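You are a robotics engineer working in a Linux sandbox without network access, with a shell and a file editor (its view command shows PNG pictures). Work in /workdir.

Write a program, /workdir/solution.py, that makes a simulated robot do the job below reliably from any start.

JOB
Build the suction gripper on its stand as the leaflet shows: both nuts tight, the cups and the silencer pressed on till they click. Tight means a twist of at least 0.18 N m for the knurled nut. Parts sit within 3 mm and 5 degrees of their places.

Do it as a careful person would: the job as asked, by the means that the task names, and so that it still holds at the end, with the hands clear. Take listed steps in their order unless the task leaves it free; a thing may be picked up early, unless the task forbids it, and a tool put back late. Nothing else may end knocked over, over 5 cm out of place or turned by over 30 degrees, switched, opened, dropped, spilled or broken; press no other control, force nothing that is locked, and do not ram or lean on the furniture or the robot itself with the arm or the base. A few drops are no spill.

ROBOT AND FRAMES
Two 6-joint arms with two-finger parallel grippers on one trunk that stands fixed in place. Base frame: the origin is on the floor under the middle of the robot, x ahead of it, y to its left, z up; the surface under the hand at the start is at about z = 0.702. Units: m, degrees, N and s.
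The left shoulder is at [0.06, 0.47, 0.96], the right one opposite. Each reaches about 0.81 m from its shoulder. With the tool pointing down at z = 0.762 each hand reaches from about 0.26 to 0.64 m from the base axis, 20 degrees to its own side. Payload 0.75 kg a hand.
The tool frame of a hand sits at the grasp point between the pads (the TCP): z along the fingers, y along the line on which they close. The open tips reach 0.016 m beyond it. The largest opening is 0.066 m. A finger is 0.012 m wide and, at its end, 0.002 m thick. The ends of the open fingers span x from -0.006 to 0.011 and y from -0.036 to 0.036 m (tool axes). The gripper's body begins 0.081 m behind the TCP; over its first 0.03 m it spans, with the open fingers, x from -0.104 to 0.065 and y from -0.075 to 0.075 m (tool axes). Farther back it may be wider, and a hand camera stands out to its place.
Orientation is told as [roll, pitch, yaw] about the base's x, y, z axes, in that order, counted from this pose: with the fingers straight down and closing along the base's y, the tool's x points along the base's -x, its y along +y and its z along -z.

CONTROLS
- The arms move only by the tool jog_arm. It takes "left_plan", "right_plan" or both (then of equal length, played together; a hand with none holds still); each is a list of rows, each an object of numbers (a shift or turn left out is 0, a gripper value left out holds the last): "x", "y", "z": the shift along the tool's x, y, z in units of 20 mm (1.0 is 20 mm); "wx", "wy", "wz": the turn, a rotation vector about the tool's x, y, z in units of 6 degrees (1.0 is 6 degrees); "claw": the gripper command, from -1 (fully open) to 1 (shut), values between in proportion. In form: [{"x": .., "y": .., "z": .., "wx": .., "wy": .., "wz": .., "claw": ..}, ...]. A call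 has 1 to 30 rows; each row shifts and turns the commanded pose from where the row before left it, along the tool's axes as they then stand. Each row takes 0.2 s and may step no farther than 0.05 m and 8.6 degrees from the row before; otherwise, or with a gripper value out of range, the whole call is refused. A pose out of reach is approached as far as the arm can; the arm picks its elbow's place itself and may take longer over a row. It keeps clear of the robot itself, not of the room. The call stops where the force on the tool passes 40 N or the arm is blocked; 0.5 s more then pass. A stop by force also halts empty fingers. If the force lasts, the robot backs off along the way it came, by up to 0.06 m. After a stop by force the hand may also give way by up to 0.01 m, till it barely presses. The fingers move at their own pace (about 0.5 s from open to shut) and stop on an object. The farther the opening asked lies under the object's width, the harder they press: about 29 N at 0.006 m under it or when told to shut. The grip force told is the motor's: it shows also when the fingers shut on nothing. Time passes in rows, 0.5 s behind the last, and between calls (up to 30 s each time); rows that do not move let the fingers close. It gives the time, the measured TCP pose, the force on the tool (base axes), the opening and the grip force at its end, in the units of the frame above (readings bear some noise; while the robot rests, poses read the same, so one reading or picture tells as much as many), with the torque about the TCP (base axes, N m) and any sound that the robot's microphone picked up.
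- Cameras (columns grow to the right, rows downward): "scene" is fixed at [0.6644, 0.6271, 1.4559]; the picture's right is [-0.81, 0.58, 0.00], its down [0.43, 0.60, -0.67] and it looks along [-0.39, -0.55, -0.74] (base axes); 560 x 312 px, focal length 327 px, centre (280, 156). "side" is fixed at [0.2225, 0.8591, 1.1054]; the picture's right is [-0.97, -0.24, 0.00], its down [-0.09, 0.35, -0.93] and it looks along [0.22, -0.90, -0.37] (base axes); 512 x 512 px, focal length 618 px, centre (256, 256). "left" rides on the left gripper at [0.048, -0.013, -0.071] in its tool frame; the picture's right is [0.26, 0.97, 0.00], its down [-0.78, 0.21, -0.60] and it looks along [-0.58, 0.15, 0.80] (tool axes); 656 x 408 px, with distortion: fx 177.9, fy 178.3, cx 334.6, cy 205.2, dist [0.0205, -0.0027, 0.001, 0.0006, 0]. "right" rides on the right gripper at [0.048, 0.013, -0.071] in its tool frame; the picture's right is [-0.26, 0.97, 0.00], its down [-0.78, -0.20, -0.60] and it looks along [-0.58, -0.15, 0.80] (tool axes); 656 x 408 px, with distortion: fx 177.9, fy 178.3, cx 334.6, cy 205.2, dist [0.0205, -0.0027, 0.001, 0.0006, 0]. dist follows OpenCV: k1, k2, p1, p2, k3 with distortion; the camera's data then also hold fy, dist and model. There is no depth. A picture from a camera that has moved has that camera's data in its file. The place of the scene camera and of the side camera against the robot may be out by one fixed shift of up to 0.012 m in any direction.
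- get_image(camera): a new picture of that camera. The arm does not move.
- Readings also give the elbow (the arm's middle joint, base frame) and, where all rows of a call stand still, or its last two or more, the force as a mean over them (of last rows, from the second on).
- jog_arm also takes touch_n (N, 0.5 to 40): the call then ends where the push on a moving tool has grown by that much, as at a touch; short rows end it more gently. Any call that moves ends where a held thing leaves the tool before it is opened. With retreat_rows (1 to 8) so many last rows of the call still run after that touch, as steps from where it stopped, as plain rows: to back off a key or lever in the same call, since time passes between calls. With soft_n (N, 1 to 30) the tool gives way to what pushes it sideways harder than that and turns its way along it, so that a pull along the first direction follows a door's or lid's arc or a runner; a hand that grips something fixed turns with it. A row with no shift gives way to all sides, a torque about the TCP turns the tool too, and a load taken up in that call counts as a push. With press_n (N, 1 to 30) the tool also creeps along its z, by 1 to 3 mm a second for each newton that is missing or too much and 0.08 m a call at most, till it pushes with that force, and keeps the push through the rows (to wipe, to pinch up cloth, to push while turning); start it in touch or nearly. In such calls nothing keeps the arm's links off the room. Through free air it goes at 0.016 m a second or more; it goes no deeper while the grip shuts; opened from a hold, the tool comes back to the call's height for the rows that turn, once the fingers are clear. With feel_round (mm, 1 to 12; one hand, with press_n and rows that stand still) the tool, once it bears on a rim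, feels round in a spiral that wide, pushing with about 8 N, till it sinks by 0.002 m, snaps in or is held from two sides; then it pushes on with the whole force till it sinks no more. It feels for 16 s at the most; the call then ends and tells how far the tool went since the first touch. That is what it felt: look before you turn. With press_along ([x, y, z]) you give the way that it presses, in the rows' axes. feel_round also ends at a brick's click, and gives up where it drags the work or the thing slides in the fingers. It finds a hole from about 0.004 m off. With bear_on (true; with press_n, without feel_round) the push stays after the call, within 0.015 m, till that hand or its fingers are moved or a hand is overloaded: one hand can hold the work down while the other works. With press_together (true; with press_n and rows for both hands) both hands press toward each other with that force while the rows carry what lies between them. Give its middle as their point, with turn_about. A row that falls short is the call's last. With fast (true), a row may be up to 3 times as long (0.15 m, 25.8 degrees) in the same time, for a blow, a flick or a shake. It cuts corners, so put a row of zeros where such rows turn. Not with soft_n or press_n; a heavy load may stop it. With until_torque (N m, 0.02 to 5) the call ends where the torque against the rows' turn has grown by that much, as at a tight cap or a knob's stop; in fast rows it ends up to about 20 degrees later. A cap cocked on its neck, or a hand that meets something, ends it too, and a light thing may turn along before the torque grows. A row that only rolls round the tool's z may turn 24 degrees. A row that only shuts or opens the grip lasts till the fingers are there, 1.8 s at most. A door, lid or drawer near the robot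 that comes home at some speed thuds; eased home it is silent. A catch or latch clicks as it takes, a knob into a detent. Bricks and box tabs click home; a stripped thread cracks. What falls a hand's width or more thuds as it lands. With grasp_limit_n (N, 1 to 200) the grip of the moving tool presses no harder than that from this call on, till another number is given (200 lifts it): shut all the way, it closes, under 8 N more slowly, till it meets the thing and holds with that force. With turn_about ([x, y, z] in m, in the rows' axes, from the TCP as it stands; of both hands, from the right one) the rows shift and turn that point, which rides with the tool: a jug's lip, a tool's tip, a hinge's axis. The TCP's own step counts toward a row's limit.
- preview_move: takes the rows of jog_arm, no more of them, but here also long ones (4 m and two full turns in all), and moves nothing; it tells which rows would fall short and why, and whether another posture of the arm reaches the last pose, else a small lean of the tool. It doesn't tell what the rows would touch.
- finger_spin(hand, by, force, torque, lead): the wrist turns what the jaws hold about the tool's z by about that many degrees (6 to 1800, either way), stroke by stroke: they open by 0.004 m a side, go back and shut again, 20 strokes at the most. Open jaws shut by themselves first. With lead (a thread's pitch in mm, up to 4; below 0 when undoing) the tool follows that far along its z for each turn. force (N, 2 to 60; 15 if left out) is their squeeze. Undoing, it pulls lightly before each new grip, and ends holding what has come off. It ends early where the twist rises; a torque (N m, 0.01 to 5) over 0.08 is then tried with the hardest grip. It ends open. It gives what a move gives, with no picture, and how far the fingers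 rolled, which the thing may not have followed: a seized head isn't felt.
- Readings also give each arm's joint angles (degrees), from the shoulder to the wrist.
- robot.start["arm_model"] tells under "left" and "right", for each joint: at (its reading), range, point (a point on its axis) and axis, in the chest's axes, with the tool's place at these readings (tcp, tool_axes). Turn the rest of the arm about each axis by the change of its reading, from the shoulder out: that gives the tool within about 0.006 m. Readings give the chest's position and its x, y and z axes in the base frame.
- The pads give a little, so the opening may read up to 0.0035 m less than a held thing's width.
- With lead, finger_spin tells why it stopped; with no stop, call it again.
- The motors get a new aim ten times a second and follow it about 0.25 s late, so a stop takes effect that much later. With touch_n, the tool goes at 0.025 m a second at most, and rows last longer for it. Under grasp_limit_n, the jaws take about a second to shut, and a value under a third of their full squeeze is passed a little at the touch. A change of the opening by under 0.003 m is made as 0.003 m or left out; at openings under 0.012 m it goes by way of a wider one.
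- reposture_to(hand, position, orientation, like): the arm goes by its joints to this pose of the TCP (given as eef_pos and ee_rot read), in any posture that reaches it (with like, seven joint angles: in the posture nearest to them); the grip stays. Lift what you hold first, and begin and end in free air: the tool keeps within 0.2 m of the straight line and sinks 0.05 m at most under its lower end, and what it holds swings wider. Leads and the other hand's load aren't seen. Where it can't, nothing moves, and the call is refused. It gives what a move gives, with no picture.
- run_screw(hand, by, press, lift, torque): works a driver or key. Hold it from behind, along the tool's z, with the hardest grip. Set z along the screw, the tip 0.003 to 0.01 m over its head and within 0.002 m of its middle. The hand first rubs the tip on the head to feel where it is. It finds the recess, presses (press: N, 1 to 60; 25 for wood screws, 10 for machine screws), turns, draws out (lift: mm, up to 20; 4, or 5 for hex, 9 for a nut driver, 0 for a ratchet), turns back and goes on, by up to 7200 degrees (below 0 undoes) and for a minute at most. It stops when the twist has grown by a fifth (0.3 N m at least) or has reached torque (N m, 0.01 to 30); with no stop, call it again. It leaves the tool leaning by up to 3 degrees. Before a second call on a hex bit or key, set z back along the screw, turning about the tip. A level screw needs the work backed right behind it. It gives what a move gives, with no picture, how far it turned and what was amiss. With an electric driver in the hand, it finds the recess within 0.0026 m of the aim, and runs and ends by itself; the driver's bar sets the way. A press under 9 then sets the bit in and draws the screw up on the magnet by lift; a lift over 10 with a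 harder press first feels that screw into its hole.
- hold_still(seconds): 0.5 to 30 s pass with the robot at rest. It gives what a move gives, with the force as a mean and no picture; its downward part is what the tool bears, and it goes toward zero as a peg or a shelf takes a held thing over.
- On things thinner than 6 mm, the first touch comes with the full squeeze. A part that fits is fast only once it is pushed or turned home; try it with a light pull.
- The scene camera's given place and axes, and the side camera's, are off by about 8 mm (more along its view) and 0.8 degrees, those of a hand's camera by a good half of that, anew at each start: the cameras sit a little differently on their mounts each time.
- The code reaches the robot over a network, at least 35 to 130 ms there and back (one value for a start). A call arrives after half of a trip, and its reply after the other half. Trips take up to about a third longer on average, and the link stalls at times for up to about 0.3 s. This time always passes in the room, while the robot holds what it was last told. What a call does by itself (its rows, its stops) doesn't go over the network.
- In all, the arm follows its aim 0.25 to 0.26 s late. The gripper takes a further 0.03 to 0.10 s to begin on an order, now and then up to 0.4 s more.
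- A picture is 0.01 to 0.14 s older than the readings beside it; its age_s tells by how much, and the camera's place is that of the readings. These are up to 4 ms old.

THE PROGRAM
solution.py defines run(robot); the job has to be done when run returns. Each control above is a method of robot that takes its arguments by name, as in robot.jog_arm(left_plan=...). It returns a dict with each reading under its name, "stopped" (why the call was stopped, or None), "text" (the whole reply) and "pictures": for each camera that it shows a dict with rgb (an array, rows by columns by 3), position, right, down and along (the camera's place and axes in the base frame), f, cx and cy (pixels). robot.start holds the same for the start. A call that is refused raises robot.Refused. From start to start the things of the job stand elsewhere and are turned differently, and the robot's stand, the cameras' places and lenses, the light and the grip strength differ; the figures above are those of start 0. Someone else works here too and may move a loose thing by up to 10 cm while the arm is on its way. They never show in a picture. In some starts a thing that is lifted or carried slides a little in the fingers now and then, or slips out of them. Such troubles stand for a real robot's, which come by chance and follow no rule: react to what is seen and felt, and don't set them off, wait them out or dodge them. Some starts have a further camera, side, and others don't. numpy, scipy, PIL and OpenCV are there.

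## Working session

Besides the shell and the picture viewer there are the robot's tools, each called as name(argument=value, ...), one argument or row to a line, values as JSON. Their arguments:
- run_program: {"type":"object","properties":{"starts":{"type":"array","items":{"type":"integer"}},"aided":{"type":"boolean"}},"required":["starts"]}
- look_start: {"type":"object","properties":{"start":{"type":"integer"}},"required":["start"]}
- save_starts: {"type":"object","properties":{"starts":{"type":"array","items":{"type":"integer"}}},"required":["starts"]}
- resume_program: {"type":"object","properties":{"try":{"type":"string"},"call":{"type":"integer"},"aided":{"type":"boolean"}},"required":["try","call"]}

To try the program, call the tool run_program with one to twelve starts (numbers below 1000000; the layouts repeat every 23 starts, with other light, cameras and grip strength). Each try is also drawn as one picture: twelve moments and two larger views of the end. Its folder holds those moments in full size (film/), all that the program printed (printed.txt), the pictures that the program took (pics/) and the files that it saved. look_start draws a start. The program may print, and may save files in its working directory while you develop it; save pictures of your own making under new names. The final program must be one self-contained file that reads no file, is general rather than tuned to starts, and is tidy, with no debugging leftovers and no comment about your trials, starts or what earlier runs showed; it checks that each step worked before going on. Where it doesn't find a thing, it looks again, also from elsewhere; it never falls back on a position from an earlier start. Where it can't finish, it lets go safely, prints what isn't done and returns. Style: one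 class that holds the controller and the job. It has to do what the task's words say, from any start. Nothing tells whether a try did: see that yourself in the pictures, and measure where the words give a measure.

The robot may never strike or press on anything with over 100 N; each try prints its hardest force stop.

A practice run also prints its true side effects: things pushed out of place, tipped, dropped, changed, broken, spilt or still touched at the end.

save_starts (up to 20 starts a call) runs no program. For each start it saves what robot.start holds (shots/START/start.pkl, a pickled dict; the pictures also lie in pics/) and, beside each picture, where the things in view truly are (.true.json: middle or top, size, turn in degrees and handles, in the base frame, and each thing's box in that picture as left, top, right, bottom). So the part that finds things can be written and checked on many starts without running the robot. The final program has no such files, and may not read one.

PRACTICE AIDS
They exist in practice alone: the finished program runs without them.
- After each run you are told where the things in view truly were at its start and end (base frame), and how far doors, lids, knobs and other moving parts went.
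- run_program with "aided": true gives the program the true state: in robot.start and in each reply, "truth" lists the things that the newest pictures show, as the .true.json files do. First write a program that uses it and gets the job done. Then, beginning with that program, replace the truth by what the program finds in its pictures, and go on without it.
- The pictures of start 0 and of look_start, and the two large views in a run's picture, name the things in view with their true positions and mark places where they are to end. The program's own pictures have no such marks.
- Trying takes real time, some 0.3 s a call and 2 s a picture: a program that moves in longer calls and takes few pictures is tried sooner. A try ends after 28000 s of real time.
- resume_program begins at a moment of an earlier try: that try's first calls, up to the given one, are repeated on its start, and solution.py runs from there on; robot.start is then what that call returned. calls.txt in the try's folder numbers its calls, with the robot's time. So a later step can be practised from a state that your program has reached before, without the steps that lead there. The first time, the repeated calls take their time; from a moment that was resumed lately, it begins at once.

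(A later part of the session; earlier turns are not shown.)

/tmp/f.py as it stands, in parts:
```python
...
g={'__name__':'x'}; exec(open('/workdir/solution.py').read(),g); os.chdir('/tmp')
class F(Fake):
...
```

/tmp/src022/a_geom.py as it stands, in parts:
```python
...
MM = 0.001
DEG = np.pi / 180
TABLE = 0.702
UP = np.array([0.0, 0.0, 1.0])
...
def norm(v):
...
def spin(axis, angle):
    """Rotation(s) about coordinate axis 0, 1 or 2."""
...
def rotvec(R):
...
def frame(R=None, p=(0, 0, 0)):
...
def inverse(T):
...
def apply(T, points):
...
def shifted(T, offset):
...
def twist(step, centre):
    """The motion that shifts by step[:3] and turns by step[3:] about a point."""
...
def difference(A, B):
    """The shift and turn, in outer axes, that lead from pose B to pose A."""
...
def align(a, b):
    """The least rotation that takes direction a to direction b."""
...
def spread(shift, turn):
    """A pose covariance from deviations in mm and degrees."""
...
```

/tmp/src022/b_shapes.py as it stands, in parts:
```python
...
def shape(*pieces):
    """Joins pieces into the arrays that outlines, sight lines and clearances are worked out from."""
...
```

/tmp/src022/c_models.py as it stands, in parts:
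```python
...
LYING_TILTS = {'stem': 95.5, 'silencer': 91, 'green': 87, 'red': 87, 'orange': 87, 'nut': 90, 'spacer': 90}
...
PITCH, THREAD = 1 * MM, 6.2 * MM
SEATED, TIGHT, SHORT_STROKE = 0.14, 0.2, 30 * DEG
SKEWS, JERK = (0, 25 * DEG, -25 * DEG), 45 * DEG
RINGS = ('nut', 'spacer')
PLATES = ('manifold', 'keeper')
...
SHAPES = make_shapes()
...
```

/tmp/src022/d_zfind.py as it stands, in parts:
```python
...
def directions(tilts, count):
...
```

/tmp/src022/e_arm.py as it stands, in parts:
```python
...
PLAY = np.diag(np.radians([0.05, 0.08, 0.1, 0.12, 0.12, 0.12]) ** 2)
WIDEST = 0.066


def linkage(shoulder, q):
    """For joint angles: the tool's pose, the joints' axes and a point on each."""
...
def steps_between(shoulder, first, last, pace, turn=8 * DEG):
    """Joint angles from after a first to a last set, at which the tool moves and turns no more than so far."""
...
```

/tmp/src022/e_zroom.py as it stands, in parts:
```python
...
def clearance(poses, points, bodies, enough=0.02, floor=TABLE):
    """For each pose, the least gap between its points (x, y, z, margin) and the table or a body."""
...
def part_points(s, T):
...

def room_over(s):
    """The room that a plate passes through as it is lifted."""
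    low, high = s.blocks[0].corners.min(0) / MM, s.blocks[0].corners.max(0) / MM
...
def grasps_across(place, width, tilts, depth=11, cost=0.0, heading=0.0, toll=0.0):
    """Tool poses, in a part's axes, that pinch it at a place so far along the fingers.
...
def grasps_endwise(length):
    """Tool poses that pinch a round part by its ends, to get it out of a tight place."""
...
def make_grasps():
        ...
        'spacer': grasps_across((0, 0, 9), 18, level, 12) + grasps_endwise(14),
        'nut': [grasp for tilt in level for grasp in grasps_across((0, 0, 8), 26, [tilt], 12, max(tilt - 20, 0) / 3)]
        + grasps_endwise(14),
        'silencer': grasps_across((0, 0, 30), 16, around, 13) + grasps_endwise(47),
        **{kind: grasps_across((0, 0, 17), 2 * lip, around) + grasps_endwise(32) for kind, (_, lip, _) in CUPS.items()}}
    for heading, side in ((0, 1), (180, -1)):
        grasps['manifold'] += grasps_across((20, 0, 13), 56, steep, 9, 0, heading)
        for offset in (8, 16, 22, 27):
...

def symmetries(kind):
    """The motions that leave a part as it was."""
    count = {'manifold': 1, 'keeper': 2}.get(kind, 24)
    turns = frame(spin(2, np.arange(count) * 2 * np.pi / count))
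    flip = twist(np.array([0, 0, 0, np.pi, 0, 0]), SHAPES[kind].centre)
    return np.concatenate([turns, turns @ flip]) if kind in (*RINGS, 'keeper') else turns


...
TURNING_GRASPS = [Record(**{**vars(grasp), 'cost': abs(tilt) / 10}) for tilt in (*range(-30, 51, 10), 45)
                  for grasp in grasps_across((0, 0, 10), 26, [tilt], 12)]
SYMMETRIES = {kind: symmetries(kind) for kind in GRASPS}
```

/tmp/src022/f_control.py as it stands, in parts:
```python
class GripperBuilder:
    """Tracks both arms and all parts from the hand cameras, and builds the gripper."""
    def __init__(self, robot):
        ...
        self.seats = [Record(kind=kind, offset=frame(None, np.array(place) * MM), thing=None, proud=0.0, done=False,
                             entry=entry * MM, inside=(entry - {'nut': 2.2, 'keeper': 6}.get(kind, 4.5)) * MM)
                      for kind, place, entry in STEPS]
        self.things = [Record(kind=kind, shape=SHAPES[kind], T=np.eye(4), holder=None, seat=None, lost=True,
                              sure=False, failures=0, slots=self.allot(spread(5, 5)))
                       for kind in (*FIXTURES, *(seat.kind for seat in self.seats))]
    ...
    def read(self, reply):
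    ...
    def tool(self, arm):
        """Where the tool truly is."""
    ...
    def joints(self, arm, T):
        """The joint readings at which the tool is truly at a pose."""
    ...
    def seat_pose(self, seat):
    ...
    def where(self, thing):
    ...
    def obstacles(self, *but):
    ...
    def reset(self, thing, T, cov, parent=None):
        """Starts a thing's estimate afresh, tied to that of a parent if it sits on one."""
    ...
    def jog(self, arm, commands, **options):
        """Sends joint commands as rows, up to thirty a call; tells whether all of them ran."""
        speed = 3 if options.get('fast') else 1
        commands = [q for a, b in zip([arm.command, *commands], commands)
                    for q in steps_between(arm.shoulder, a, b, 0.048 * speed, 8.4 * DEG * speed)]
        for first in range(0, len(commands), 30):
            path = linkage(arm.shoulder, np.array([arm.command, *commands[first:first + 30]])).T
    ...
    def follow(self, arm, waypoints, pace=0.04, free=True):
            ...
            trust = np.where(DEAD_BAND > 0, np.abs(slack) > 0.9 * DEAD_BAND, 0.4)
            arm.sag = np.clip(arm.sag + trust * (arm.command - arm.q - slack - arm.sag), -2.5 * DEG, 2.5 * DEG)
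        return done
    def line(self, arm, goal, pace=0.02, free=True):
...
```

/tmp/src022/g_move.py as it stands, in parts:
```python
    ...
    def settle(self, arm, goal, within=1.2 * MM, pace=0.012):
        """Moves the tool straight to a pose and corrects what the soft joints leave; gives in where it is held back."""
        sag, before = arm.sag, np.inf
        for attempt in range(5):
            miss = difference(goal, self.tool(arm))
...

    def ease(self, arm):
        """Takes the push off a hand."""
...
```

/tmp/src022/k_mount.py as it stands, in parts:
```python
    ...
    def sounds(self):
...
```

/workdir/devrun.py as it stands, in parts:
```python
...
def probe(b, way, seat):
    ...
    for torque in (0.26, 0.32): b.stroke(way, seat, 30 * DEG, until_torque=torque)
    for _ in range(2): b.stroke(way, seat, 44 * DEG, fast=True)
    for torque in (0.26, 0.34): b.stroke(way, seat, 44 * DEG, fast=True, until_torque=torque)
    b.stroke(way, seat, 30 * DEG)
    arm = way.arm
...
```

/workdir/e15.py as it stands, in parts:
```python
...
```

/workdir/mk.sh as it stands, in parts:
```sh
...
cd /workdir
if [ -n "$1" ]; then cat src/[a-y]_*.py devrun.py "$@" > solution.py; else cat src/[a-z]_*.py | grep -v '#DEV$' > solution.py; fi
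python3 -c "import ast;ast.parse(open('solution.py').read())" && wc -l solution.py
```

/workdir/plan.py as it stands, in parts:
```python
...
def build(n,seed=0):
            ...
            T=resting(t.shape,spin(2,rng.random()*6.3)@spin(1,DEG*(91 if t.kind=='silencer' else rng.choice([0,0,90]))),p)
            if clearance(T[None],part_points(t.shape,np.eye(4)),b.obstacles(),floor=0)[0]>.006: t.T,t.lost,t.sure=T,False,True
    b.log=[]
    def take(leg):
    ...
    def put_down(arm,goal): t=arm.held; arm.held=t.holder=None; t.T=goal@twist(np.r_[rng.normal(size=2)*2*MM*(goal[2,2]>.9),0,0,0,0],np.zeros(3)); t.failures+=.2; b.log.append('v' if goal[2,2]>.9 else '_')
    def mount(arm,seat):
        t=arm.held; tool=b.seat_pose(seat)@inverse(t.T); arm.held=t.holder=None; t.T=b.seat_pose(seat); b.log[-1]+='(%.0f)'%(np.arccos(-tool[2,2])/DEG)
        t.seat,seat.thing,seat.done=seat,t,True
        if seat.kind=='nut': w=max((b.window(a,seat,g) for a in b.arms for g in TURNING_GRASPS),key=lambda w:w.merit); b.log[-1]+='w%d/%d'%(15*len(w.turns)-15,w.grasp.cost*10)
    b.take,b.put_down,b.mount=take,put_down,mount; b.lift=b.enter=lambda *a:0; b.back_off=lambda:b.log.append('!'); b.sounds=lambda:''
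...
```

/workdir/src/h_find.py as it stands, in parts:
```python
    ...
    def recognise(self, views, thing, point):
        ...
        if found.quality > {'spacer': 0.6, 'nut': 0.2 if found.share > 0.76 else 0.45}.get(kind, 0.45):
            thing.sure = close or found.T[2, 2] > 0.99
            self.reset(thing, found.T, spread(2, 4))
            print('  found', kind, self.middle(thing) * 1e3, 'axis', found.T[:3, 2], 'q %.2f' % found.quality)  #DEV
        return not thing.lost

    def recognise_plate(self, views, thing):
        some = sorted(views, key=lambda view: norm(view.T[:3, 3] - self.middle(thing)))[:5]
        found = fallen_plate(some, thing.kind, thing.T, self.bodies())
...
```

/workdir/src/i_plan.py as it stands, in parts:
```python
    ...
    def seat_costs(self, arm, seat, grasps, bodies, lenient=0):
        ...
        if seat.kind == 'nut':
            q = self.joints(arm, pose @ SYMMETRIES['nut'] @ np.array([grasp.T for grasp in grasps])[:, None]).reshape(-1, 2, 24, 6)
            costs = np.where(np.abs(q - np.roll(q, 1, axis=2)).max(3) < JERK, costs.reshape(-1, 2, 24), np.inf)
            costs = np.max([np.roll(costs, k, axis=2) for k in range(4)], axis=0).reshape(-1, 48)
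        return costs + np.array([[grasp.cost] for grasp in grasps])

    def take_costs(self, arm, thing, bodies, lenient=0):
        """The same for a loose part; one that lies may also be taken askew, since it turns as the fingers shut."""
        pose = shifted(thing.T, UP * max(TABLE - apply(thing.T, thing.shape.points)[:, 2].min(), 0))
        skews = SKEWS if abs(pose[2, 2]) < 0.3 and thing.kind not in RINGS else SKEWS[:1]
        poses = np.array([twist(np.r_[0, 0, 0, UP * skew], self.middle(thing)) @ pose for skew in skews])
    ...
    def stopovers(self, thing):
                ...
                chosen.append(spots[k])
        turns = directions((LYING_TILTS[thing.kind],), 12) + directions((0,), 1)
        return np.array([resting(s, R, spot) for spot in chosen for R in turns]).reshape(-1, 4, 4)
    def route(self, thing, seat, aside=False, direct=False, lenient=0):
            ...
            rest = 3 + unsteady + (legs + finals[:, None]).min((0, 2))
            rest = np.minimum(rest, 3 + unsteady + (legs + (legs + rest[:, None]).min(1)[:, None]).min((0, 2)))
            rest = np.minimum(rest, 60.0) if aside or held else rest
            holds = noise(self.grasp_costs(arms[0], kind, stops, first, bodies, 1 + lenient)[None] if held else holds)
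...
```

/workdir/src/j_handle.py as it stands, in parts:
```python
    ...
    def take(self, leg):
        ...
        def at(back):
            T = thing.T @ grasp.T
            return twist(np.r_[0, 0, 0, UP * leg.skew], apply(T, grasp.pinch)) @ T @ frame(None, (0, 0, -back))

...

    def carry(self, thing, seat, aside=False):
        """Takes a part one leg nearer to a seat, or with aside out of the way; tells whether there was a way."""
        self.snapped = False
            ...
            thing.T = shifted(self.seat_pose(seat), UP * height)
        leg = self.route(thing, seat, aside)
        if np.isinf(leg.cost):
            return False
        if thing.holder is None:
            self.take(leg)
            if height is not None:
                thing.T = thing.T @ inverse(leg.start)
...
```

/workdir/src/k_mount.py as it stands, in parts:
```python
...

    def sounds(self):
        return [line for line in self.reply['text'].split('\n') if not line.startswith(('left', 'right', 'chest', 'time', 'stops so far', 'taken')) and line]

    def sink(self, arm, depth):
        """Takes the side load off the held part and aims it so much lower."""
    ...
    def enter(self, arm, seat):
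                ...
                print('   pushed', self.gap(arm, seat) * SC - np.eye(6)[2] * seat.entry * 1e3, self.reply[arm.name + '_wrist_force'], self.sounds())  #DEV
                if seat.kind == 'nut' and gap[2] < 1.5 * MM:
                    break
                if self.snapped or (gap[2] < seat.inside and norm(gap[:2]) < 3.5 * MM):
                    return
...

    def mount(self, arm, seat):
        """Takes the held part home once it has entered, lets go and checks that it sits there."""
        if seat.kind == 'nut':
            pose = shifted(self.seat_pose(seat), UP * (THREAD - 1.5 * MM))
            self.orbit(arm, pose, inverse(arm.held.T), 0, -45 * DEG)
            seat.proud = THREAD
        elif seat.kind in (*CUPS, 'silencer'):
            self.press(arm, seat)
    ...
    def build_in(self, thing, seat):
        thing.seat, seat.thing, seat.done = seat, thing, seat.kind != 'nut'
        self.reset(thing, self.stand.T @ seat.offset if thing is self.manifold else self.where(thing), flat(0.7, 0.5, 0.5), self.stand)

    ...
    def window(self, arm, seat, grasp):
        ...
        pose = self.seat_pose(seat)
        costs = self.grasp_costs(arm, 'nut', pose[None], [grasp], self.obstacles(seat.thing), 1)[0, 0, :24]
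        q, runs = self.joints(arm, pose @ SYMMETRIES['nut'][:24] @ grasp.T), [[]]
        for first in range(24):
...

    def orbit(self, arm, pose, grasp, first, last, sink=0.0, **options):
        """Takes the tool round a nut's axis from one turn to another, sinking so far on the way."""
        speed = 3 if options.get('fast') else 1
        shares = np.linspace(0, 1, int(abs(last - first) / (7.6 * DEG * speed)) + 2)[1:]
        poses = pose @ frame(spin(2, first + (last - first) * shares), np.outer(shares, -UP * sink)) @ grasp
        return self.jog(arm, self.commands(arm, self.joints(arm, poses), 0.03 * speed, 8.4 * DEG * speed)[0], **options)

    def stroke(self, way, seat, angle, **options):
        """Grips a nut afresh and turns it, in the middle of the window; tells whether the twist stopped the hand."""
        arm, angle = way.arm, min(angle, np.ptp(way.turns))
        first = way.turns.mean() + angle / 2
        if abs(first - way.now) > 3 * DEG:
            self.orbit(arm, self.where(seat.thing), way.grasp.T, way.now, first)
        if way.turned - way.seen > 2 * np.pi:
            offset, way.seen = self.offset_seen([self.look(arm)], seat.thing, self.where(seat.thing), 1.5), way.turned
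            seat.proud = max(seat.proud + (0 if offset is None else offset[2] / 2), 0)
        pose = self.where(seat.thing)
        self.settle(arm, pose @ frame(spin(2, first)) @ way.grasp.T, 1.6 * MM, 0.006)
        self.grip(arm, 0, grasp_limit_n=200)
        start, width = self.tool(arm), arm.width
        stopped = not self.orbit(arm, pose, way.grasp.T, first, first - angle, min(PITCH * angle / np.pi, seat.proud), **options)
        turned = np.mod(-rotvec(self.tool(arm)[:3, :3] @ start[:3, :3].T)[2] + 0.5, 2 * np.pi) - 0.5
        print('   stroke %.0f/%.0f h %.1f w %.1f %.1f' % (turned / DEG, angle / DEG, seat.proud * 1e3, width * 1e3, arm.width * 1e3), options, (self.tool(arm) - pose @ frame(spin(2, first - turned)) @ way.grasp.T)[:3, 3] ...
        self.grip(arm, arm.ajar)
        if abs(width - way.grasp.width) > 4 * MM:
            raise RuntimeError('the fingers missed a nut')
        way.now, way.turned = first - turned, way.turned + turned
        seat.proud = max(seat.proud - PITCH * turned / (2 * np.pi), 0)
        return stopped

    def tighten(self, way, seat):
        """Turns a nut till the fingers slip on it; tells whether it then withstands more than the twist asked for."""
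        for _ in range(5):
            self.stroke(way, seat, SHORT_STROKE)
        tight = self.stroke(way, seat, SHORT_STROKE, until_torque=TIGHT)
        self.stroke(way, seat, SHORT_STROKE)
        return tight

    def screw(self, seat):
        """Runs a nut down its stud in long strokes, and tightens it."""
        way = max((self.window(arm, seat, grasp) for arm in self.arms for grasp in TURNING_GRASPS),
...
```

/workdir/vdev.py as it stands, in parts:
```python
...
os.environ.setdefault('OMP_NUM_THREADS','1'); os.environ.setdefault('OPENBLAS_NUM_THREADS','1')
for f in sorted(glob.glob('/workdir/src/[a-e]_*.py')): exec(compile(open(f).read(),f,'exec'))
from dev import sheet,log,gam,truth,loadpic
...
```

```bash
cd /workdir && cat ed.py && cat > /tmp/edit1.py <<'EOF'
import sys; sys.path.insert(0,'/workdir')
from ed import sub
sub('src/e_zroom.py',
("""        'nut': [grasp for tilt in level for grasp in grasps_across((0, 0, 8), 26, [tilt], 12, max(tilt - 20, 0) / 3)]
        + grasps_endwise(14),
""","""        'nut': grasps_endwise(14),
"""),
("""    for heading, side in ((0, 1), (180, -1)):
""","""    for tilt in (*around, -105, -75, 75, 105):
        grasps['nut'] += grasps_across((0, 0, 8 if abs(tilt) <= 90 else 6), 26, [tilt], 12, max(tilt - 20, 0) / 3)
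    for heading, side in ((0, 1), (180, -1)):
"""),
("""def symmetries(kind):
""","""def flip(kind):
    \"\"\"The half turn that swaps a part's top and bottom.\"\"\"
    return twist(np.array([0, 0, 0, np.pi, 0, 0]), SHAPES[kind].centre)


def symmetries(kind):
"""),
("""    flip = twist(np.array([0, 0, 0, np.pi, 0, 0]), SHAPES[kind].centre)
    return np.concatenate([turns, turns @ flip]) if kind in (*RINGS, 'keeper') else turns
""","""    return np.concatenate([turns, turns @ flip(kind)]) if kind in ('spacer', 'keeper') else turns
"""))
sub('src/f_control.py',
("""                             entry=entry * MM, inside=""","""                             spun=0.0, entry=entry * MM, inside="""),
("sure=False, failures=0,","sure=False, sided=True, failures=0,"),
("""arm.sag = np.clip(arm.sag + trust * (arm.command - arm.q - slack - arm.sag), -2.5 * DEG, 2.5 * DEG)""",
 """arm.sag = np.clip(arm.sag + trust * (arm.command - arm.q - slack - arm.sag), -6 * DEG, 6 * DEG)"""),
("""        speed = 3 if options.get('fast') else 1
        commands = [q for a, b in zip([arm.command, *commands], commands)
                    for q in steps_between(arm.shoulder, a, b, 0.048 * speed, 8.4 * DEG * speed)]
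""","""        commands = [q for a, b in zip([arm.command, *commands], commands)
                    for q in steps_between(arm.shoulder, a, b, 0.048, 8.4 * DEG)]
"""))
sub('src/g_move.py',
(("        sag, before = arm.sag, np.inf\n","    def ease(self, arm):"),
"""        sag = arm.sag
        for _ in range(5):
            miss = difference(goal, self.tool(arm))
            if norm(miss[:3]) < within and norm(miss[3:]) < 2 * DEG:
                return
            self.line(arm, goal, pace)
            if norm(np.multiply(self.reply[arm.name + '_wrist_force'], (1, 1, 1.6))) > MOST_FRICTION:
                print('    HELD BACK', difference(goal, self.tool(arm)) * SC, self.reply[arm.name + '_wrist_force'])  #DEV
                arm.sag = sag
                return self.ease(arm)
        if norm(difference(goal, self.tool(arm))[:3]) > within + MM: print('    UNSETTLED', difference(goal, self.tool(arm)) * SC, self.reply[arm.name + '_wrist_force'], arm.sag / DEG)  #DEV

"""))
sub('src/e_arm.py',("WIDEST = 0.066\n","WIDEST, MOST_FRICTION = 0.066, 18.0\n"))
sub('src/h_find.py',
("""            thing.sure = close or found.T[2, 2] > 0.99
            self.reset(thing, found.T, spread(2, 4))
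""","""            thing.sure = close or found.T[2, 2] > 0.99
            self.reset(thing, self.way_up(thing, found.T) if kind == 'nut' else found.T, spread(2, 4))
"""),
("""    def recognise_plate(self, views, thing):
""","""    def way_up(self, nut, T):
        \"\"\"Pictures don't tell a nut's top: it stays where it was known to be, and is otherwise taken to be up.\"\"\"
        nut.sided = nut.sided and abs(T[:3, 2] @ nut.T[:3, 2]) > 0.7
        return T if T[:3, 2] @ (nut.T[:3, 2] if nut.sided else UP) >= 0 else T @ flip('nut')

    def recognise_plate(self, views, thing):
"""))
sub('src/i_plan.py',
(("            q = self.joints(arm, pose @ SYMMETRIES['nut']","        return costs + np.array([[grasp.cost]"),
"""            q = self.joints(arm, pose @ SYMMETRIES['nut'] @ np.array([grasp.T for grasp in grasps])[:, None])
            costs = np.where(np.abs(q - np.roll(q, 1, axis=1)).max(2) < JERK, costs, np.inf)
            costs = np.max([np.roll(costs, k, axis=1) for k in range(4)], axis=0)
"""),
("""        pose = shifted(thing.T, UP * max(TABLE - apply(thing.T, thing.shape.points)[:, 2].min(), 0))
""","""        pose = raised(thing.shape, thing.T, TABLE)
"""),
("directions((LYING_TILTS[thing.kind],), 12) + directions((0,), 1)","directions((LYING_TILTS[thing.kind], 0, *[180] * (thing.kind == 'nut')), 12)"),
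("""            rest = np.minimum(rest, 3 + unsteady + (legs + (legs + rest[:, None]).min(1)[:, None]).min((0, 2)))
""","""            for _ in range(2):
                rest = np.minimum(rest, 3 + unsteady + (legs + (legs + rest[:, None]).min(1)[:, None]).min((0, 2)))
"""))
sub('src/e_zroom.py',
("""def room_over(s):
""","""def raised(s, T, floor):
    \"\"\"A shape's pose, lifted as far as it has the shape sunk under a height.\"\"\"
    return shifted(T, UP * max(floor - apply(T, s.points)[:, 2].min(), 0))


def room_over(s):
"""))
sub('src/j_handle.py',
("            T = thing.T @ grasp.T\n","            T = raised(thing.shape, thing.T, TABLE - 2 * MM) @ grasp.T\n"),
("""        leg = self.route(thing, seat, aside)
        if np.isinf(leg.cost):
            return False
""","""        leg = self.route(thing, seat, aside)
        if not thing.sided and thing.holder is None:
            leg = self.either_way_up(thing, seat, aside, leg)
        if np.isinf(leg.cost):
            return False
"""),
("""    def carry(self, thing, seat, aside=False):
""","""    def either_way_up(self, nut, seat, aside, leg):
        \"\"\"Takes a nut's top, while that is not known, to be the face that gives the cheaper route.\"\"\"
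        T, nut.T = nut.T, nut.T @ flip('nut')
        other = self.route(nut, seat, aside)
        if other.cost < leg.cost:
            return other
        nut.T = T
        return leg

    def carry(self, thing, seat, aside=False):
"""))
sub('src/k_mount.py',
("""                if seat.kind == 'nut' and gap[2] < 1.5 * MM:
                    break
""",""),
(("    def sounds(self):","    def sink("),""),
("""            pose = shifted(self.seat_pose(seat), UP * (THREAD - 1.5 * MM))
            self.orbit(arm, pose, inverse(arm.held.T), 0, -45 * DEG)
            seat.proud = THREAD
""","""            self.start_thread(arm, seat)
"""),
("""    def mount(self, arm, seat):
""","""    def start_thread(self, arm, seat):
        \"\"\"Starts the held nut on its thread; upside down it slides on down the stud, and is lifted off again.\"\"\"
        nut = arm.held
        self.sink(arm, 4 * MM)
        self.look(arm)
        print('   THREAD', nut.sided, self.gap(arm, seat) * SC, self.reply[arm.name + '_wrist_force'])  #DEV
        if self.gap(arm, seat)[2] < (1.2 if nut.sided else 2.8) * MM:
            self.ease(arm)
            self.rise(arm, 0.025, 0.006)
            nut.T, nut.sided = nut.T @ flip('nut'), True
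            raise RuntimeError('a nut was upside down')
        self.orbit(arm, shifted(self.seat_pose(seat), UP * (THREAD - 1.5 * MM)), inverse(nut.T), 0, -45 * DEG)
        seat.proud = THREAD

    def mount(self, arm, seat):
"""),
("        thing.seat, seat.thing, seat.done = seat, thing, seat.kind != 'nut'\n","        thing.seat, seat.thing, seat.done, seat.spun = seat, thing, seat.kind != 'nut', 0.0\n"),
("self.obstacles(seat.thing), 1)[0, 0, :24]","self.obstacles(seat.thing), 1)[0, 0]"),
("SYMMETRIES['nut'][:24]","SYMMETRIES['nut']"),
(("    def orbit(self",None),'''    def orbit(self, arm, pose, grasp, first, last, sink=0.0, **options):
        """Takes the tool round a nut's axis from one turn to another, sinking so far on the way."""
        shares = np.linspace(0, 1, int(abs(last - first) / (7.6 * DEG)) + 2)[1:]
        poses = pose @ frame(spin(2, first + (last - first) * shares), np.outer(shares, -UP * sink)) @ grasp
        return self.jog(arm, self.commands(arm, self.joints(arm, poses), 0.03, 8.4 * DEG)[0], **options)

    def poise(self, way, seat):
        """Brings the open fingers over a nut."""
        pose = self.where(seat.thing) @ frame(spin(2, way.now)) @ way.grasp.T
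        self.grip(way.arm, way.arm.ajar)
        self.travel(way.arm, pose @ frame(None, (0, 0, -0.03)))
        self.look(way.arm)

    def stroke(self, way, seat, angle, **options):
        """Grips a nut afresh and turns it, in the middle of the window; tells whether the twist stopped the hand."""
        arm, nut, angle = way.arm, seat.thing, min(angle, np.ptp(way.turns))
        first = way.turns.mean() + angle / 2
        if abs(first - way.now) > 3 * DEG:
            self.orbit(arm, self.where(nut), way.grasp.T, way.now, first)
        if way.unseen > 2 * np.pi:
            offset, way.unseen = self.offset_seen([self.look(arm)], nut, self.where(nut), 1.5), 0.0
            seat.proud = max(seat.proud + (0 if offset is None else offset[2] / 2), 0)
        pose = self.where(nut)
        self.settle(arm, pose @ frame(spin(2, first)) @ way.grasp.T, 1.6 * MM, 0.006)
        self.grip(arm, 0, grasp_limit_n=200)
        width = arm.width  #DEV
        if abs(arm.width - way.grasp.width) > 4 * MM:
            raise RuntimeError('the fingers missed a nut')
        start, sink = self.tool(arm), min(PITCH * angle / np.pi, seat.proud)
        stopped = not self.orbit(arm, pose, way.grasp.T, first, first - angle, sink, **options)
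        turned = np.mod(-rotvec(self.tool(arm)[:3, :3] @ start[:3, :3].T)[2] + 0.5, 2 * np.pi) - 0.5
        print('   stroke %.0f/%.0f h %.1f w %.1f %.1f' % (turned / DEG, angle / DEG, seat.proud * 1e3, width * 1e3, arm.width * 1e3), options, (self.tool(arm) - pose @ frame(spin(2, first - turned)) @ way.grasp.T)[:3, 3] * 1e3, self.reply[arm.name + '_moment'][2], (self.reply['stopped'] or '')[8:48], true_nut(self, seat), self.sounds()[bool(stopped):])  #DEV
        slid_off = arm.width < way.grasp.width - 6 * MM
        way.now, way.unseen = first - turned, way.unseen + turned
        seat.proud = max(seat.proud - PITCH * turned / (2 * np.pi), 0)
        seat.spun = 0.0 if stopped else seat.spun + turned * (not slid_off)
        if slid_off:
            self.rise(arm, 0.025)
            self.poise(way, seat)
        else:
            self.grip(arm, arm.ajar)
        return stopped

    def tighten(self, way, seat):
        """Turns a nut till the fingers slip on it; tells whether it then withstands more than the twist asked for."""
        for _ in range(5):
            self.stroke(way, seat, SHORT_STROKE)
        tight = self.stroke(way, seat, SHORT_STROKE, until_torque=TIGHT)
        self.stroke(way, seat, SHORT_STROKE)
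        return tight

    def give_up_nut(self, seat, T):
        """Takes a seat's nut to be a loose one again."""
        nut, seat.thing = seat.thing, None
        nut.T, nut.seat, nut.sure = T, None, False

    def screw(self, seat):
        """Runs a nut down its stud in long strokes, and tightens it."""
        way = max((self.window(arm, seat, grasp) for arm in self.arms for grasp in TURNING_GRASPS),
                  key=lambda way: way.merit - 0.3 * way.arm.parked)
        if len(way.turns) < 3:
            raise RuntimeError('there is no room to turn a nut')
        arm, nut, way.now, way.unseen, stalls = way.arm, seat.thing, way.turns[0], 0.0, 0
        if nut.failures >= 1 and not self.inspect(arm, nut, self.where(nut)):
            self.give_up_nut(seat, self.where(nut))
            raise RuntimeError('a nut is not on its stud')
        print('   window', arm.name, np.ptp(way.turns) / DEG, way.grasp.cost, self.reply[arm.name + '_grip_force'])  #DEV
        arm.ajar = way.grasp.width + 14 * MM
        self.poise(way, seat)
        for _ in range(MOST_STROKES):
            if self.stroke(way, seat, 2 * np.pi, until_torque=SEATED):
                stalls += 1
                seat.done = seat.proud < 2 * MM and self.tighten(way, seat)
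            if seat.done or stalls == 5 or seat.spun > MOST_SPIN:
                break
        self.line(arm, self.tool(arm) @ frame(None, (0, 0, -0.045)), 0.012, free=False)
        if not seat.done and seat.spun > MOST_SPIN:
            self.give_up_nut(seat, self.where(nut) @ flip('nut'))
            nut.sided = True
            raise RuntimeError('a nut spins without taking its thread')
        if not seat.done:
            raise RuntimeError('a nut did not get tight')
        seat.proud = 0.0
'''))
sub('src/c_models.py',
("SEATED, TIGHT, SHORT_STROKE = 0.14, 0.2, 30 * DEG\n","SEATED, TIGHT, SHORT_STROKE = 0.14, 0.2, 30 * DEG\nMOST_STROKES, MOST_SPIN = 60, 7.5 * 360 * DEG\n"))
open('devrun.py','a').write('''
GripperBuilder.sounds = lambda self: [line for line in self.reply['text'].split('\\n') if not line.startswith(('left', 'right', 'chest', 'time', 'stops so far', 'taken')) and line]
''')
EOF
python3 /tmp/edit1.py && ./mk.sh e15.py && cat vdev.py | head -12; sed -n 41,100p src/a_geom.py; grep -n 'align\|on_level' src/*.py *.py | grep -v '^solution' | cut -c1-120
```

```text
def sub(p,*pairs):
    p='/workdir/'+p; s=open(p).read()
    for a,b in pairs:
        if isinstance(a,tuple): i=s.index(a[0]); j=s.index(a[1],i) if a[1] else len(s); s=s[:i]+b+s[j:]
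        else:
            assert a in s,(p,a); s=s.replace(a,b)
    open(p,'w').write(s)
2158 solution.py
import os,sys,time,pickle,glob,json
os.environ.setdefault('OMP_NUM_THREADS','1'); os.environ.setdefault('OPENBLAS_NUM_THREADS','1')
for f in sorted(glob.glob('/workdir/src/[a-e]_*.py')): exec(compile(open(f).read(),f,'exec'))
from dev import sheet,log,gam,truth,loadpic
np.set_printoptions(suppress=True,linewidth=220,precision=2)
def rpose(r,h):
    a=np.array(r[h+'_ee_rot'])*DEG; return frame(spin(2,a[2])@spin(1,a[1])@spin(0,a[0])@np.diag([-1.,1,-1]),r[h+'_eef_pos'])
def draw(view,bodies,others=[],s=3,crop=True,edges=None,pad=12):
    e=edges or visible_edges(view,bodies,others)
    im=np.clip(view.rgb*view.gain*190,0,255).astype(np.uint8)
    lo,hi=np.zeros(2,int),np.array(im.shape[1::-1])
    if crop and len(e.pixels): lo=np.maximum(e.pixels.min(0)-pad,0).astype(int); hi=np.minimum(e.pixels.max(0)+pad,hi).astype(int)

def rotation(vector):
    return cv2.Rodrigues(np.array(vector, float))[0]


def rotvec(R):
    w = np.array([R[2, 1] - R[1, 2], R[0, 2] - R[2, 0], R[1, 0] - R[0, 1]]) / 2
    if np.trace(R) > 2.99:
        return w * (1 + w @ w / 6)
    return cv2.Rodrigues(np.array(R))[0].ravel()


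def frame(R=None, p=(0, 0, 0)):
    R, p = np.eye(3) if R is None else R, np.asarray(p, float)
    T = np.zeros(np.broadcast_shapes(R.shape[:-2], p.shape[:-1]) + (4, 4))
    T[..., :3, :3], T[..., :3, 3], T[..., 3, 3] = R, p, 1
    return T


def inverse(T):
    R = np.swapaxes(T[..., :3, :3], -1, -2)
    return frame(R, -(R @ T[..., :3, 3:])[..., 0])


def apply(T, points):
    return np.asarray(points, float) @ np.swapaxes(T[..., :3, :3], -1, -2) + (
        T[..., None, :3, 3] if T.ndim > 2 else T[:3, 3])


def shifted(T, offset):
    return frame(T[..., :3, :3], T[..., :3, 3] + offset)


def twist(step, centre):
    """The motion that shifts by step[:3] and turns by step[3:] about a point."""
    R = rotation(step[3:])
    return frame(R, centre + step[:3] - R @ centre)


def difference(A, B):
    """The shift and turn, in outer axes, that lead from pose B to pose A."""
    return np.r_[A[:3, 3] - B[:3, 3], rotvec(A[:3, :3] @ B[:3, :3].T)]


def align(a, b):
    """The least rotation that takes direction a to direction b."""
    axis = np.cross(a, b)
    if norm(axis) < 1e-9:
        axis = np.cross(a, [0.6, 0.8, 0.0]) * 1e-9
    return rotation(unit(axis) * np.arctan2(norm(np.cross(a, b)), a @ b))


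def spread(shift, turn):
    """A pose covariance from deviations in mm and degrees."""
    return np.diag(np.r_[np.ones(3) * shift * MM, np.ones(3) * turn * DEG] ** 2)


def flat(across, height, yaw):
    """The same for a thing that lies level."""
    return spread(np.r_[np.ones(2) * across, height], np.array([0.1, 0.1, yaw]))
src/a_geom.py:85:def align(a, b):
src/d_vision.py:39:def on_level(view, pixels, height):
```

```bash
cd /workdir && cat > /tmp/edit2.py <<'EOF'
import sys; sys.path.insert(0,'/workdir')
from ed import sub
sub('src/a_geom.py',(("def align(a, b):","def spread("),""))
import re
s=open('src/d_vision.py').read(); i=s.index('def on_level'); j=s.index('\ndef ',i)+1; open('src/d_vision.py','w').write(s[:i]+s[j:])
sub('src/k_mount.py',
(("    def poise(self, way, seat):","    def stroke("),""),
("""        if abs(first - way.now) > 3 * DEG:
""","""        if way.now is None:
            self.grip(arm, arm.ajar)
            self.travel(arm, self.where(nut) @ frame(spin(2, first)) @ way.grasp.T @ frame(None, (0, 0, -0.03)))
            self.look(arm)
        elif abs(first - way.now) > 3 * DEG:
"""),
("way.now, way.unseen = first - turned, way.unseen + turned","way.now, way.unseen = None if slid_off else first - turned, way.unseen + turned"),
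("""            self.rise(arm, 0.025)
            self.poise(way, seat)
""","""            self.rise(arm, 0.025)
"""),
("way.arm, seat.thing, way.turns[0], 0.0, 0","way.arm, seat.thing, None, 0.0, 0"),
("""        self.poise(way, seat)
        for _ in""","""        for _ in"""))
sub('plan.py',
("            if clearance(T[None],part_points(t.shape,np.eye(4)),b.obstacles(),floor=0)[0]>.006: t.T,t.lost,t.sure=T,False,True\n",
"            if clearance(T[None],part_points(t.shape,np.eye(4)),b.obstacles(),floor=0)[0]>.006: t.T,t.lost,t.sure=T,False,True; t.sided=t.kind!='nut' or T[2,2]>.9\n"),
("    def mount(arm,seat):\n","""    def mount(arm,seat):
        if seat.kind=='nut' and os.environ.get('FLIP') and not hasattr(arm.held,'done'):
            arm.held.done=arm.held.sided=True; arm.held.T=arm.held.T@flip('nut'); raise RuntimeError('flip')
"""))
EOF
python3 /tmp/edit2.py && ./mk.sh e15.py && sed -n 12,40p vdev.py | cut -c1-160; nproc; (for i in 0 1 2 3; do FLIP=1 P=nut python3 plan.py $(seq $i 4 22) > /tmp/pl$i.txt 2>&1 & done; wait; cat /tmp/pl[0-3].txt | sort -n | cut -c1-260)
```

```text
2139 solution.py
    if crop and len(e.pixels): lo=np.maximum(e.pixels.min(0)-pad,0).astype(int); hi=np.minimum(e.pixels.max(0)+pad,hi).astype(int)
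    if s>20: s=s/max(hi-lo)
    im=cv2.resize(im[lo[1]:hi[1],lo[0]:hi[0]],None,fx=s,fy=s,interpolation=cv2.INTER_CUBIC)
    for i,u in enumerate(e.pixels):
        ok=e.found[i] if hasattr(e,'found') else True
        cv2.circle(im,tuple(np.rint(((u-lo+.5)*s-.5)*8).astype(int)),8,(0,255,0) if ok else (255,0,255),-1,cv2.LINE_AA,3)
    return im
def blinds(mount,w):
    return [(FINGERS[s],inverse(mount)@frame(None,(0,s*w/2,0))) for s in(1,-1)]
def mounts(L):
    out={}
    for h in('left','right'):
        its=[l for l in L if l['kind']=='pic' and l['tag']=='claw' and l['h']==h and l['r'][h+'_grip_width']>0.02]
        M0=inverse(rpose(its[0]['r'],h))@camera_pose(its[0]['pic']); M=M0; cov=spread(4,.4)
        for l in its:
            v=make_view(l['pic'],M); w=l['r'][h+'_grip_width']
            r=fit(v,[(FINGERS[s],frame(None,(0,s*w/2,0))) for s in(1,-1)],[],M[:3,3],cov)
            if r.share>.8: M=inverse(r.motion)@M; cov=r.cov*1.5
        out[h]=M
    return out
SC=np.array([1e3]*3+[1/DEG]*3)
for f in ['']: exec(compile(''.join(open(f).read() for f in sorted(glob.glob('/workdir/src/[f-y]_*.py'))),'cls','exec'))
def tap(run):
    f=open(f'/workdir/runs/{run}/tap.pkl','rb'); first=pickle.load(f); L=[]
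    if isinstance(first,tuple): return first
    try:
        while True: L.append(pickle.load(f))
    except (EOFError,pickle.UnpicklingError): pass
    files=sorted((f for f in glob.glob(f'/workdir/runs/{run}/pics/*.png') if not os.path.basename(f).startswith('000_')),key=lambda f:int(os.path.basename(f).sp
2
0 (0.455, 0.07) ok cpu 17 nutR11 nutL3 ! nutR8 nutL3 ! nutL16 nutL8(51)w195/0 nutL17 nutR9(48)w135/10
1 (0.505, 0.07) ok cpu 18 nutR15 nutL7 ! nutR8 nutL3 ! nutL7(53)w195/0 nutL25 nutR12 nutR5(16)w105/30
2 (0.505, -0.03) ok cpu 18 nutR9 nutL3 ! nutR13 nutL3 ! nutL18 nutL8(50)w135/20 nutL17 nutR8(43)w195/0
3 (0.505, 0.02) ok cpu 17 nutR10 nutL3 ! nutR10 nutL3 ! nutL18 nutL8(46)w195/0 nutL19 nutR10(47)w150/20
4 (0.455, 0.07) ok cpu 15 nutR8 nutL3 ! nutR8 nutL3 ! nutL18 nutL8(48)w195/0 nutR20 nutR9(49)w135/10
5 (0.555, np.float64(-0.03)) ok cpu 16 nutR10 nutL4 ! nutR10 nutL4 ! nutL23 nutL21 nutL12 nutL5(23)w90/30 nutR10(40)w135/20
6 (0.555, np.float64(0.02)) ok cpu 18 nutR12 nutL4 ! nutR15 nutL8 ! nutL11(49)w135/20 nutL22 nutL13 nutR5(22)w90/30
7 (0.555, -0.03) ok cpu 20 nutR22e nutR12 nutL12 nutL4 ! nutR11 nutL4 ! nutL22 nutR14 nutL4(22)w90/30 nutL18 nutR8(38)w135/20
8 (0.505, 0.02) ok cpu 13 nutR11 nutL3 ! nutR8 nutL3 ! nutL18 nutL8(50)w195/0 nutL19 nutR10(42)w150/20
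9 (0.405, 0.07) ok cpu 14 nutR13 nutL7 ! nutR8 nutL3 ! nutL7(51)w195/0 nutL20 nutR7(50)w195/0
10 (0.455, np.float64(-0.08)) ok cpu 16 nutR4 ! nutR4 ! nutR18 nutL9(48)w135/20 nutR19 nutR9(50)w195/0
11 (0.455, -0.08) ok cpu 14 nutR4 ! nutR4 ! nutR18 nutL9(41)w135/20 nutL17 nutR7(47)w195/0
12 (0.455, 0.02) ok cpu 16 nutR10 nutL3 ! nutR8 nutL3 ! nutL18 nutL9(50)w195/0 nutR16 nutR9(45)w195/0
13 (0.455, -0.03) ok cpu 15 nutR8 nutL3 ! nutR9 nutL3 ! nutL18 nutL7(49)w195/0 nutL17 nutR7 nutR7(45)w195/0
14 (0.505, -0.18) ok cpu 19 nutR3 ! nutR18 nutL12 nutR3 ! nutR31 nutL14 nutL29 nutL18 nutL13 nutR4(8)w195/0 nutL11 nutR4(19)w195/0
15 (0.455, 0.07) ok cpu 13 nutR13 nutL6 ! nutL7(45)w195/0 nutR3 ! nutR17 nutR9(51)w135/10
16 (0.505, np.float64(0.02)) ok cpu 16 nutR11 nutL3 ! nutR9 nutL3 ! nutL17 nutL8(51)w195/0 nutL19 nutR9(46)w150/20
17 (0.555, np.float64(0.12)) ok cpu 14 nutR12 nutL3 ! nutR9 nutL3 ! nutL17 nutL7(58)w195/0 nutL35 nutR27 nutR19(44)w60/45
18 (0.455, -0.08) ok cpu 16 nutR4 ! nutR11 nutL3 ! nutR19 nutL9(51)w135/20 nutL17 nutR7(48)w195/0
19 (0.455, np.float64(0.07)) ok cpu 14 nutR13 nutL7 ! nutL7(44)w195/0 nutR3 ! nutL19 nutR8(43)w135/20
20 (0.505, np.float64(0.02)) ok cpu 12 nutR9 nutL3 ! nutR9 nutL3 ! nutL17 nutL7(50)w195/0 nutL19 nutR10(47)w150/20
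21 (0.405, 0.02) FAIL 15 green too many tries (no grasp was found) cpu 15 nutR8 nutL3 ! nutR10 nutL3 ! nutL18 nutL9(54)w195/0 nutL19 nutR8(49)w195/0 ! ! ! ! ! ! ! ! ! ! ! ! ! ! ! ! ! !
22 (0.555, -0.13) ok cpu 20 nutR24 nutR25 nutR18 nutR19 nutR10 ! nutR11 ! nutR28 nutR21 nutR29 nutR20 nutR11(20)w45/20 nutR3(13)w195/0
```

```bash
cd /workdir && cat /tmp/f2.py | head -60; python3 lint.py | head
```

```text
exec(open('/tmp/f.py').read().split("f=F(3)")[0])
f=F(3); b=g['restore'](f,'/workdir/runs/021_start4/ckend_1199.pkl')
for s in b.seats: s.inside=s.entry-.0045
for a in b.arms: f.T[a.name]=linkage(a.shoulder,a.command).T
b.read(f.reply())
import io,contextlib
for k in (18,14,11):
    s=b.seats[k]; t=s.thing; t.T=shifted(b.where(t),UP*.003); t.seat=s.thing=None; s.done=False; t.sure=True
    b.confirm=lambda *a:True; o=io.StringIO()
    try:
        with contextlib.redirect_stdout(o): b.advance(s)
    except RuntimeError as e: print('ERR',e)
    print(k,[l.split()[0] for l in o.getvalue().split('\n') if l.strip() and '#' not in l and 'BAD' not in l][:14],s.thing is t,s.proud)
    for a in b.arms:
        if a.held: b.drop(a)
    b.build_in(t,s)
t.failures=1; s.done=False
try:
    with contextlib.redirect_stdout(o): b.advance(s)
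except RuntimeError as e: print('ERR',e,s.thing)
b.back_off(); b.withdraw()
unused local block sides
unused local crossings c
unused local edge_steps across
unused local edge_steps along
unused local fit motion
unused local fallen_plate s
unused local fallen_plate place
unused local fallen_plate yaw
unused local fallen_plate some
unused local fallen_plate shift
```

```bash
cd /workdir && cat /tmp/f.py | head -40; cat > /tmp/f3.py <<'EOF'
exec(open('/tmp/f.py').read().split("f=F(3)")[0])
f=F(3); b=g['restore'](f,'/workdir/runs/021_start4/ckend_1199.pkl')
for s in b.seats: s.inside=s.entry-.0045; s.spun=0.
for t in b.things: t.sided=True
for a in b.arms: f.T[a.name]=linkage(a.shoulder,a.command).T
b.read(f.reply())
import io,contextlib
def go(s):
    o=io.StringIO()
    try:
        with contextlib.redirect_stdout(o): b.advance(s)
    except RuntimeError as e: print('ERR',e)
    print([' '.join(l.split()[:2]) for l in o.getvalue().split('\n') if l.strip() and '#' not in l and 'BAD' not in l][:24],s.thing is not None,s.proud,s.spun)
s=b.seats[11]; t=s.thing; s.done=False; t.failures=0
b.confirm=lambda *a:True; b.see_held=lambda *a:None
_grip=b.grip
def grip(arm,o,**k):
    _grip(arm,o if o else 0.0245,**k)
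b.grip=grip
go(s); t.sure=True; print(t.T[2,2])
for i in range(3):
    go(s); t.sure=True; print(t.T[2,2],t.holder is not None)
EOF
python3 /tmp/f3.py 2>&1 | tail -20 | cut -c1-400
```

```text
import sys; sys.path.insert(0,'/workdir')
from fake import *
g={'__name__':'x'}; exec(open('/workdir/solution.py').read(),g); os.chdir('/tmp')
class F(Fake):
    n=0; truth=[]
    def jog_arm(s,**kw):
        k=3 if kw.get('fast') else 1
        for h in s.T:
            for r in kw.get(h+'_plan',[]):
                d=np.array([r.get(k,0) for k in('x','y','z')])*.02; w=np.array([r.get(k,0) for k in('wx','wy','wz')])*6*DEG
                assert norm(d)<=.05*k and norm(w)<=8.6*DEG*k,(d,w); s.T[h]=s.T[h]@frame(rotation(w),d); s.w[h]=max((1-r['claw'])*.033,.0245)
        s.n+=1; r=s.reply()
        if 'until_torque' in kw and s.n>8: r['stopped']='stopped in row 3: the torque grew'
        return r
    def get_image(s,camera): return dict(Fake.get_image(s,camera),text='taken')
    def finger_spin(s,**k): return s.reply()
    reposture_to=finger_spin
f=F(3); b=g['restore'](f,'/workdir/runs/020_start3/ckend_1154.pkl')
for a in b.arms: f.T[a.name]=linkage(a.shoulder,a.command).T
b.read(f.reply()); s=b.seats[10]; s.done=False; s.proud=.001; b.seats[11],b.seats[10]=b.seats[10],b.seats[11]
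b.screw(s); print(s.done)
s=b.seats[14]; t=b.of('red')[0]; leg=b.route(t,s); a=leg.arm; a.held,t.holder,t.grasp,t.unseen,t.origin=t,a,leg.grasp,0,t.T; t.T=inverse(leg.grasp.T); t.T=t.T@inverse(b.route(t,s).turn)
b.travel(a,b.over(a,s,.005))
for fn in (lambda:b.press(a,s),lambda:b.see_held(a),b.withdraw):
    try: fn()
    except RuntimeError as e: print('ERR',e)
['window right', 'UNSETTLED [', 'stroke 76/75', 'stroke 30/30', 'stroke 30/30', 'stroke 30/30', 'stroke 30/30', 'stroke 30/30', 'stroke 30/30', 'stroke 30/30'] True 0.0 0.5235771432560048
0.9999867442286932
['window right', 'UNSETTLED [', 'stroke 76/75', 'stroke 30/30', 'stroke 30/30', 'stroke 30/30', 'stroke 30/30', 'stroke 30/30', 'stroke 30/30', 'stroke 30/30'] True 0.0 0.5235939628042572
0.9999867442286932 False
['window right', 'UNSETTLED [', 'stroke 76/75', 'stroke 30/30', 'stroke 30/30', 'stroke 30/30', 'stroke 30/30', 'stroke 30/30', 'stroke 30/30', 'stroke 30/30'] True 0.0 0.5235939666149172
0.9999867442286932 False
['window right', 'UNSETTLED [', 'stroke 76/75', 'stroke 30/30', 'stroke 30/30', 'stroke 30/30', 'stroke 30/30', 'stroke 30/30', 'stroke 30/30', 'stroke 30/30'] True 0.0 0.5235939666198903
0.9999867442286932 False
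```

```bash
cd /workdir && sed -i "s/^f=F(3); b=/f=F(3); f.n=-10**6; b=/; s/^    _grip(arm,o if o else 0.0245,\*\*k)/    _grip(arm,o,**k)/" /tmp/f3.py && python3 /tmp/f3.py 2>&1 | tail -20 | cut -c1-300
```

```text
ERR a nut spins without taking its thread
['window right', 'UNSETTLED [', 'stroke 76/75', 'stroke 75/75', 'stroke 75/75', 'stroke 75/75', 'stroke 75/75', 'CHECK nut', 'stroke 75/75', 'stroke 75/75', 'stroke 75/75', 'stroke 75/75', 'stroke 75/75', 'CHECK nut', 'stroke 75/75', 'stroke 75/75', 'stroke 75/75', 'stroke 75/75', 'stroke 75/75', 'C
-0.9999902228717482
['route nut', 'UNSETTLED [-6.55', 'UNSETTLED [', 'UNSETTLED [-6.73', 'shut nut', 'route nut', 'put nut'] False 0 47.13076112159724
-1.2055330983373041e-06 False
['route nut', 'UNSETTLED [-1.14', 'UNSETTLED [', 'UNSETTLED [-0.8', 'shut nut', 'route nut', 'put nut'] False 0 47.13076112159724
5.3986422307493024e-08 False
ERR a nut was upside down
['route nut', 'shut nut', 'route nut', 'SHORT path', 'UNSETTLED [', 'hover [-4.71', 'landed [', 'RUB nut', 'pushed [', 'THREAD True'] False 0 47.13076112159724
0.7071067167195365 True
```

```bash
cd /workdir && ./mk.sh e15.py && rm -rf /tmp/src023 && cp -r src /tmp/src023
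```

```text
2139 solution.py
```

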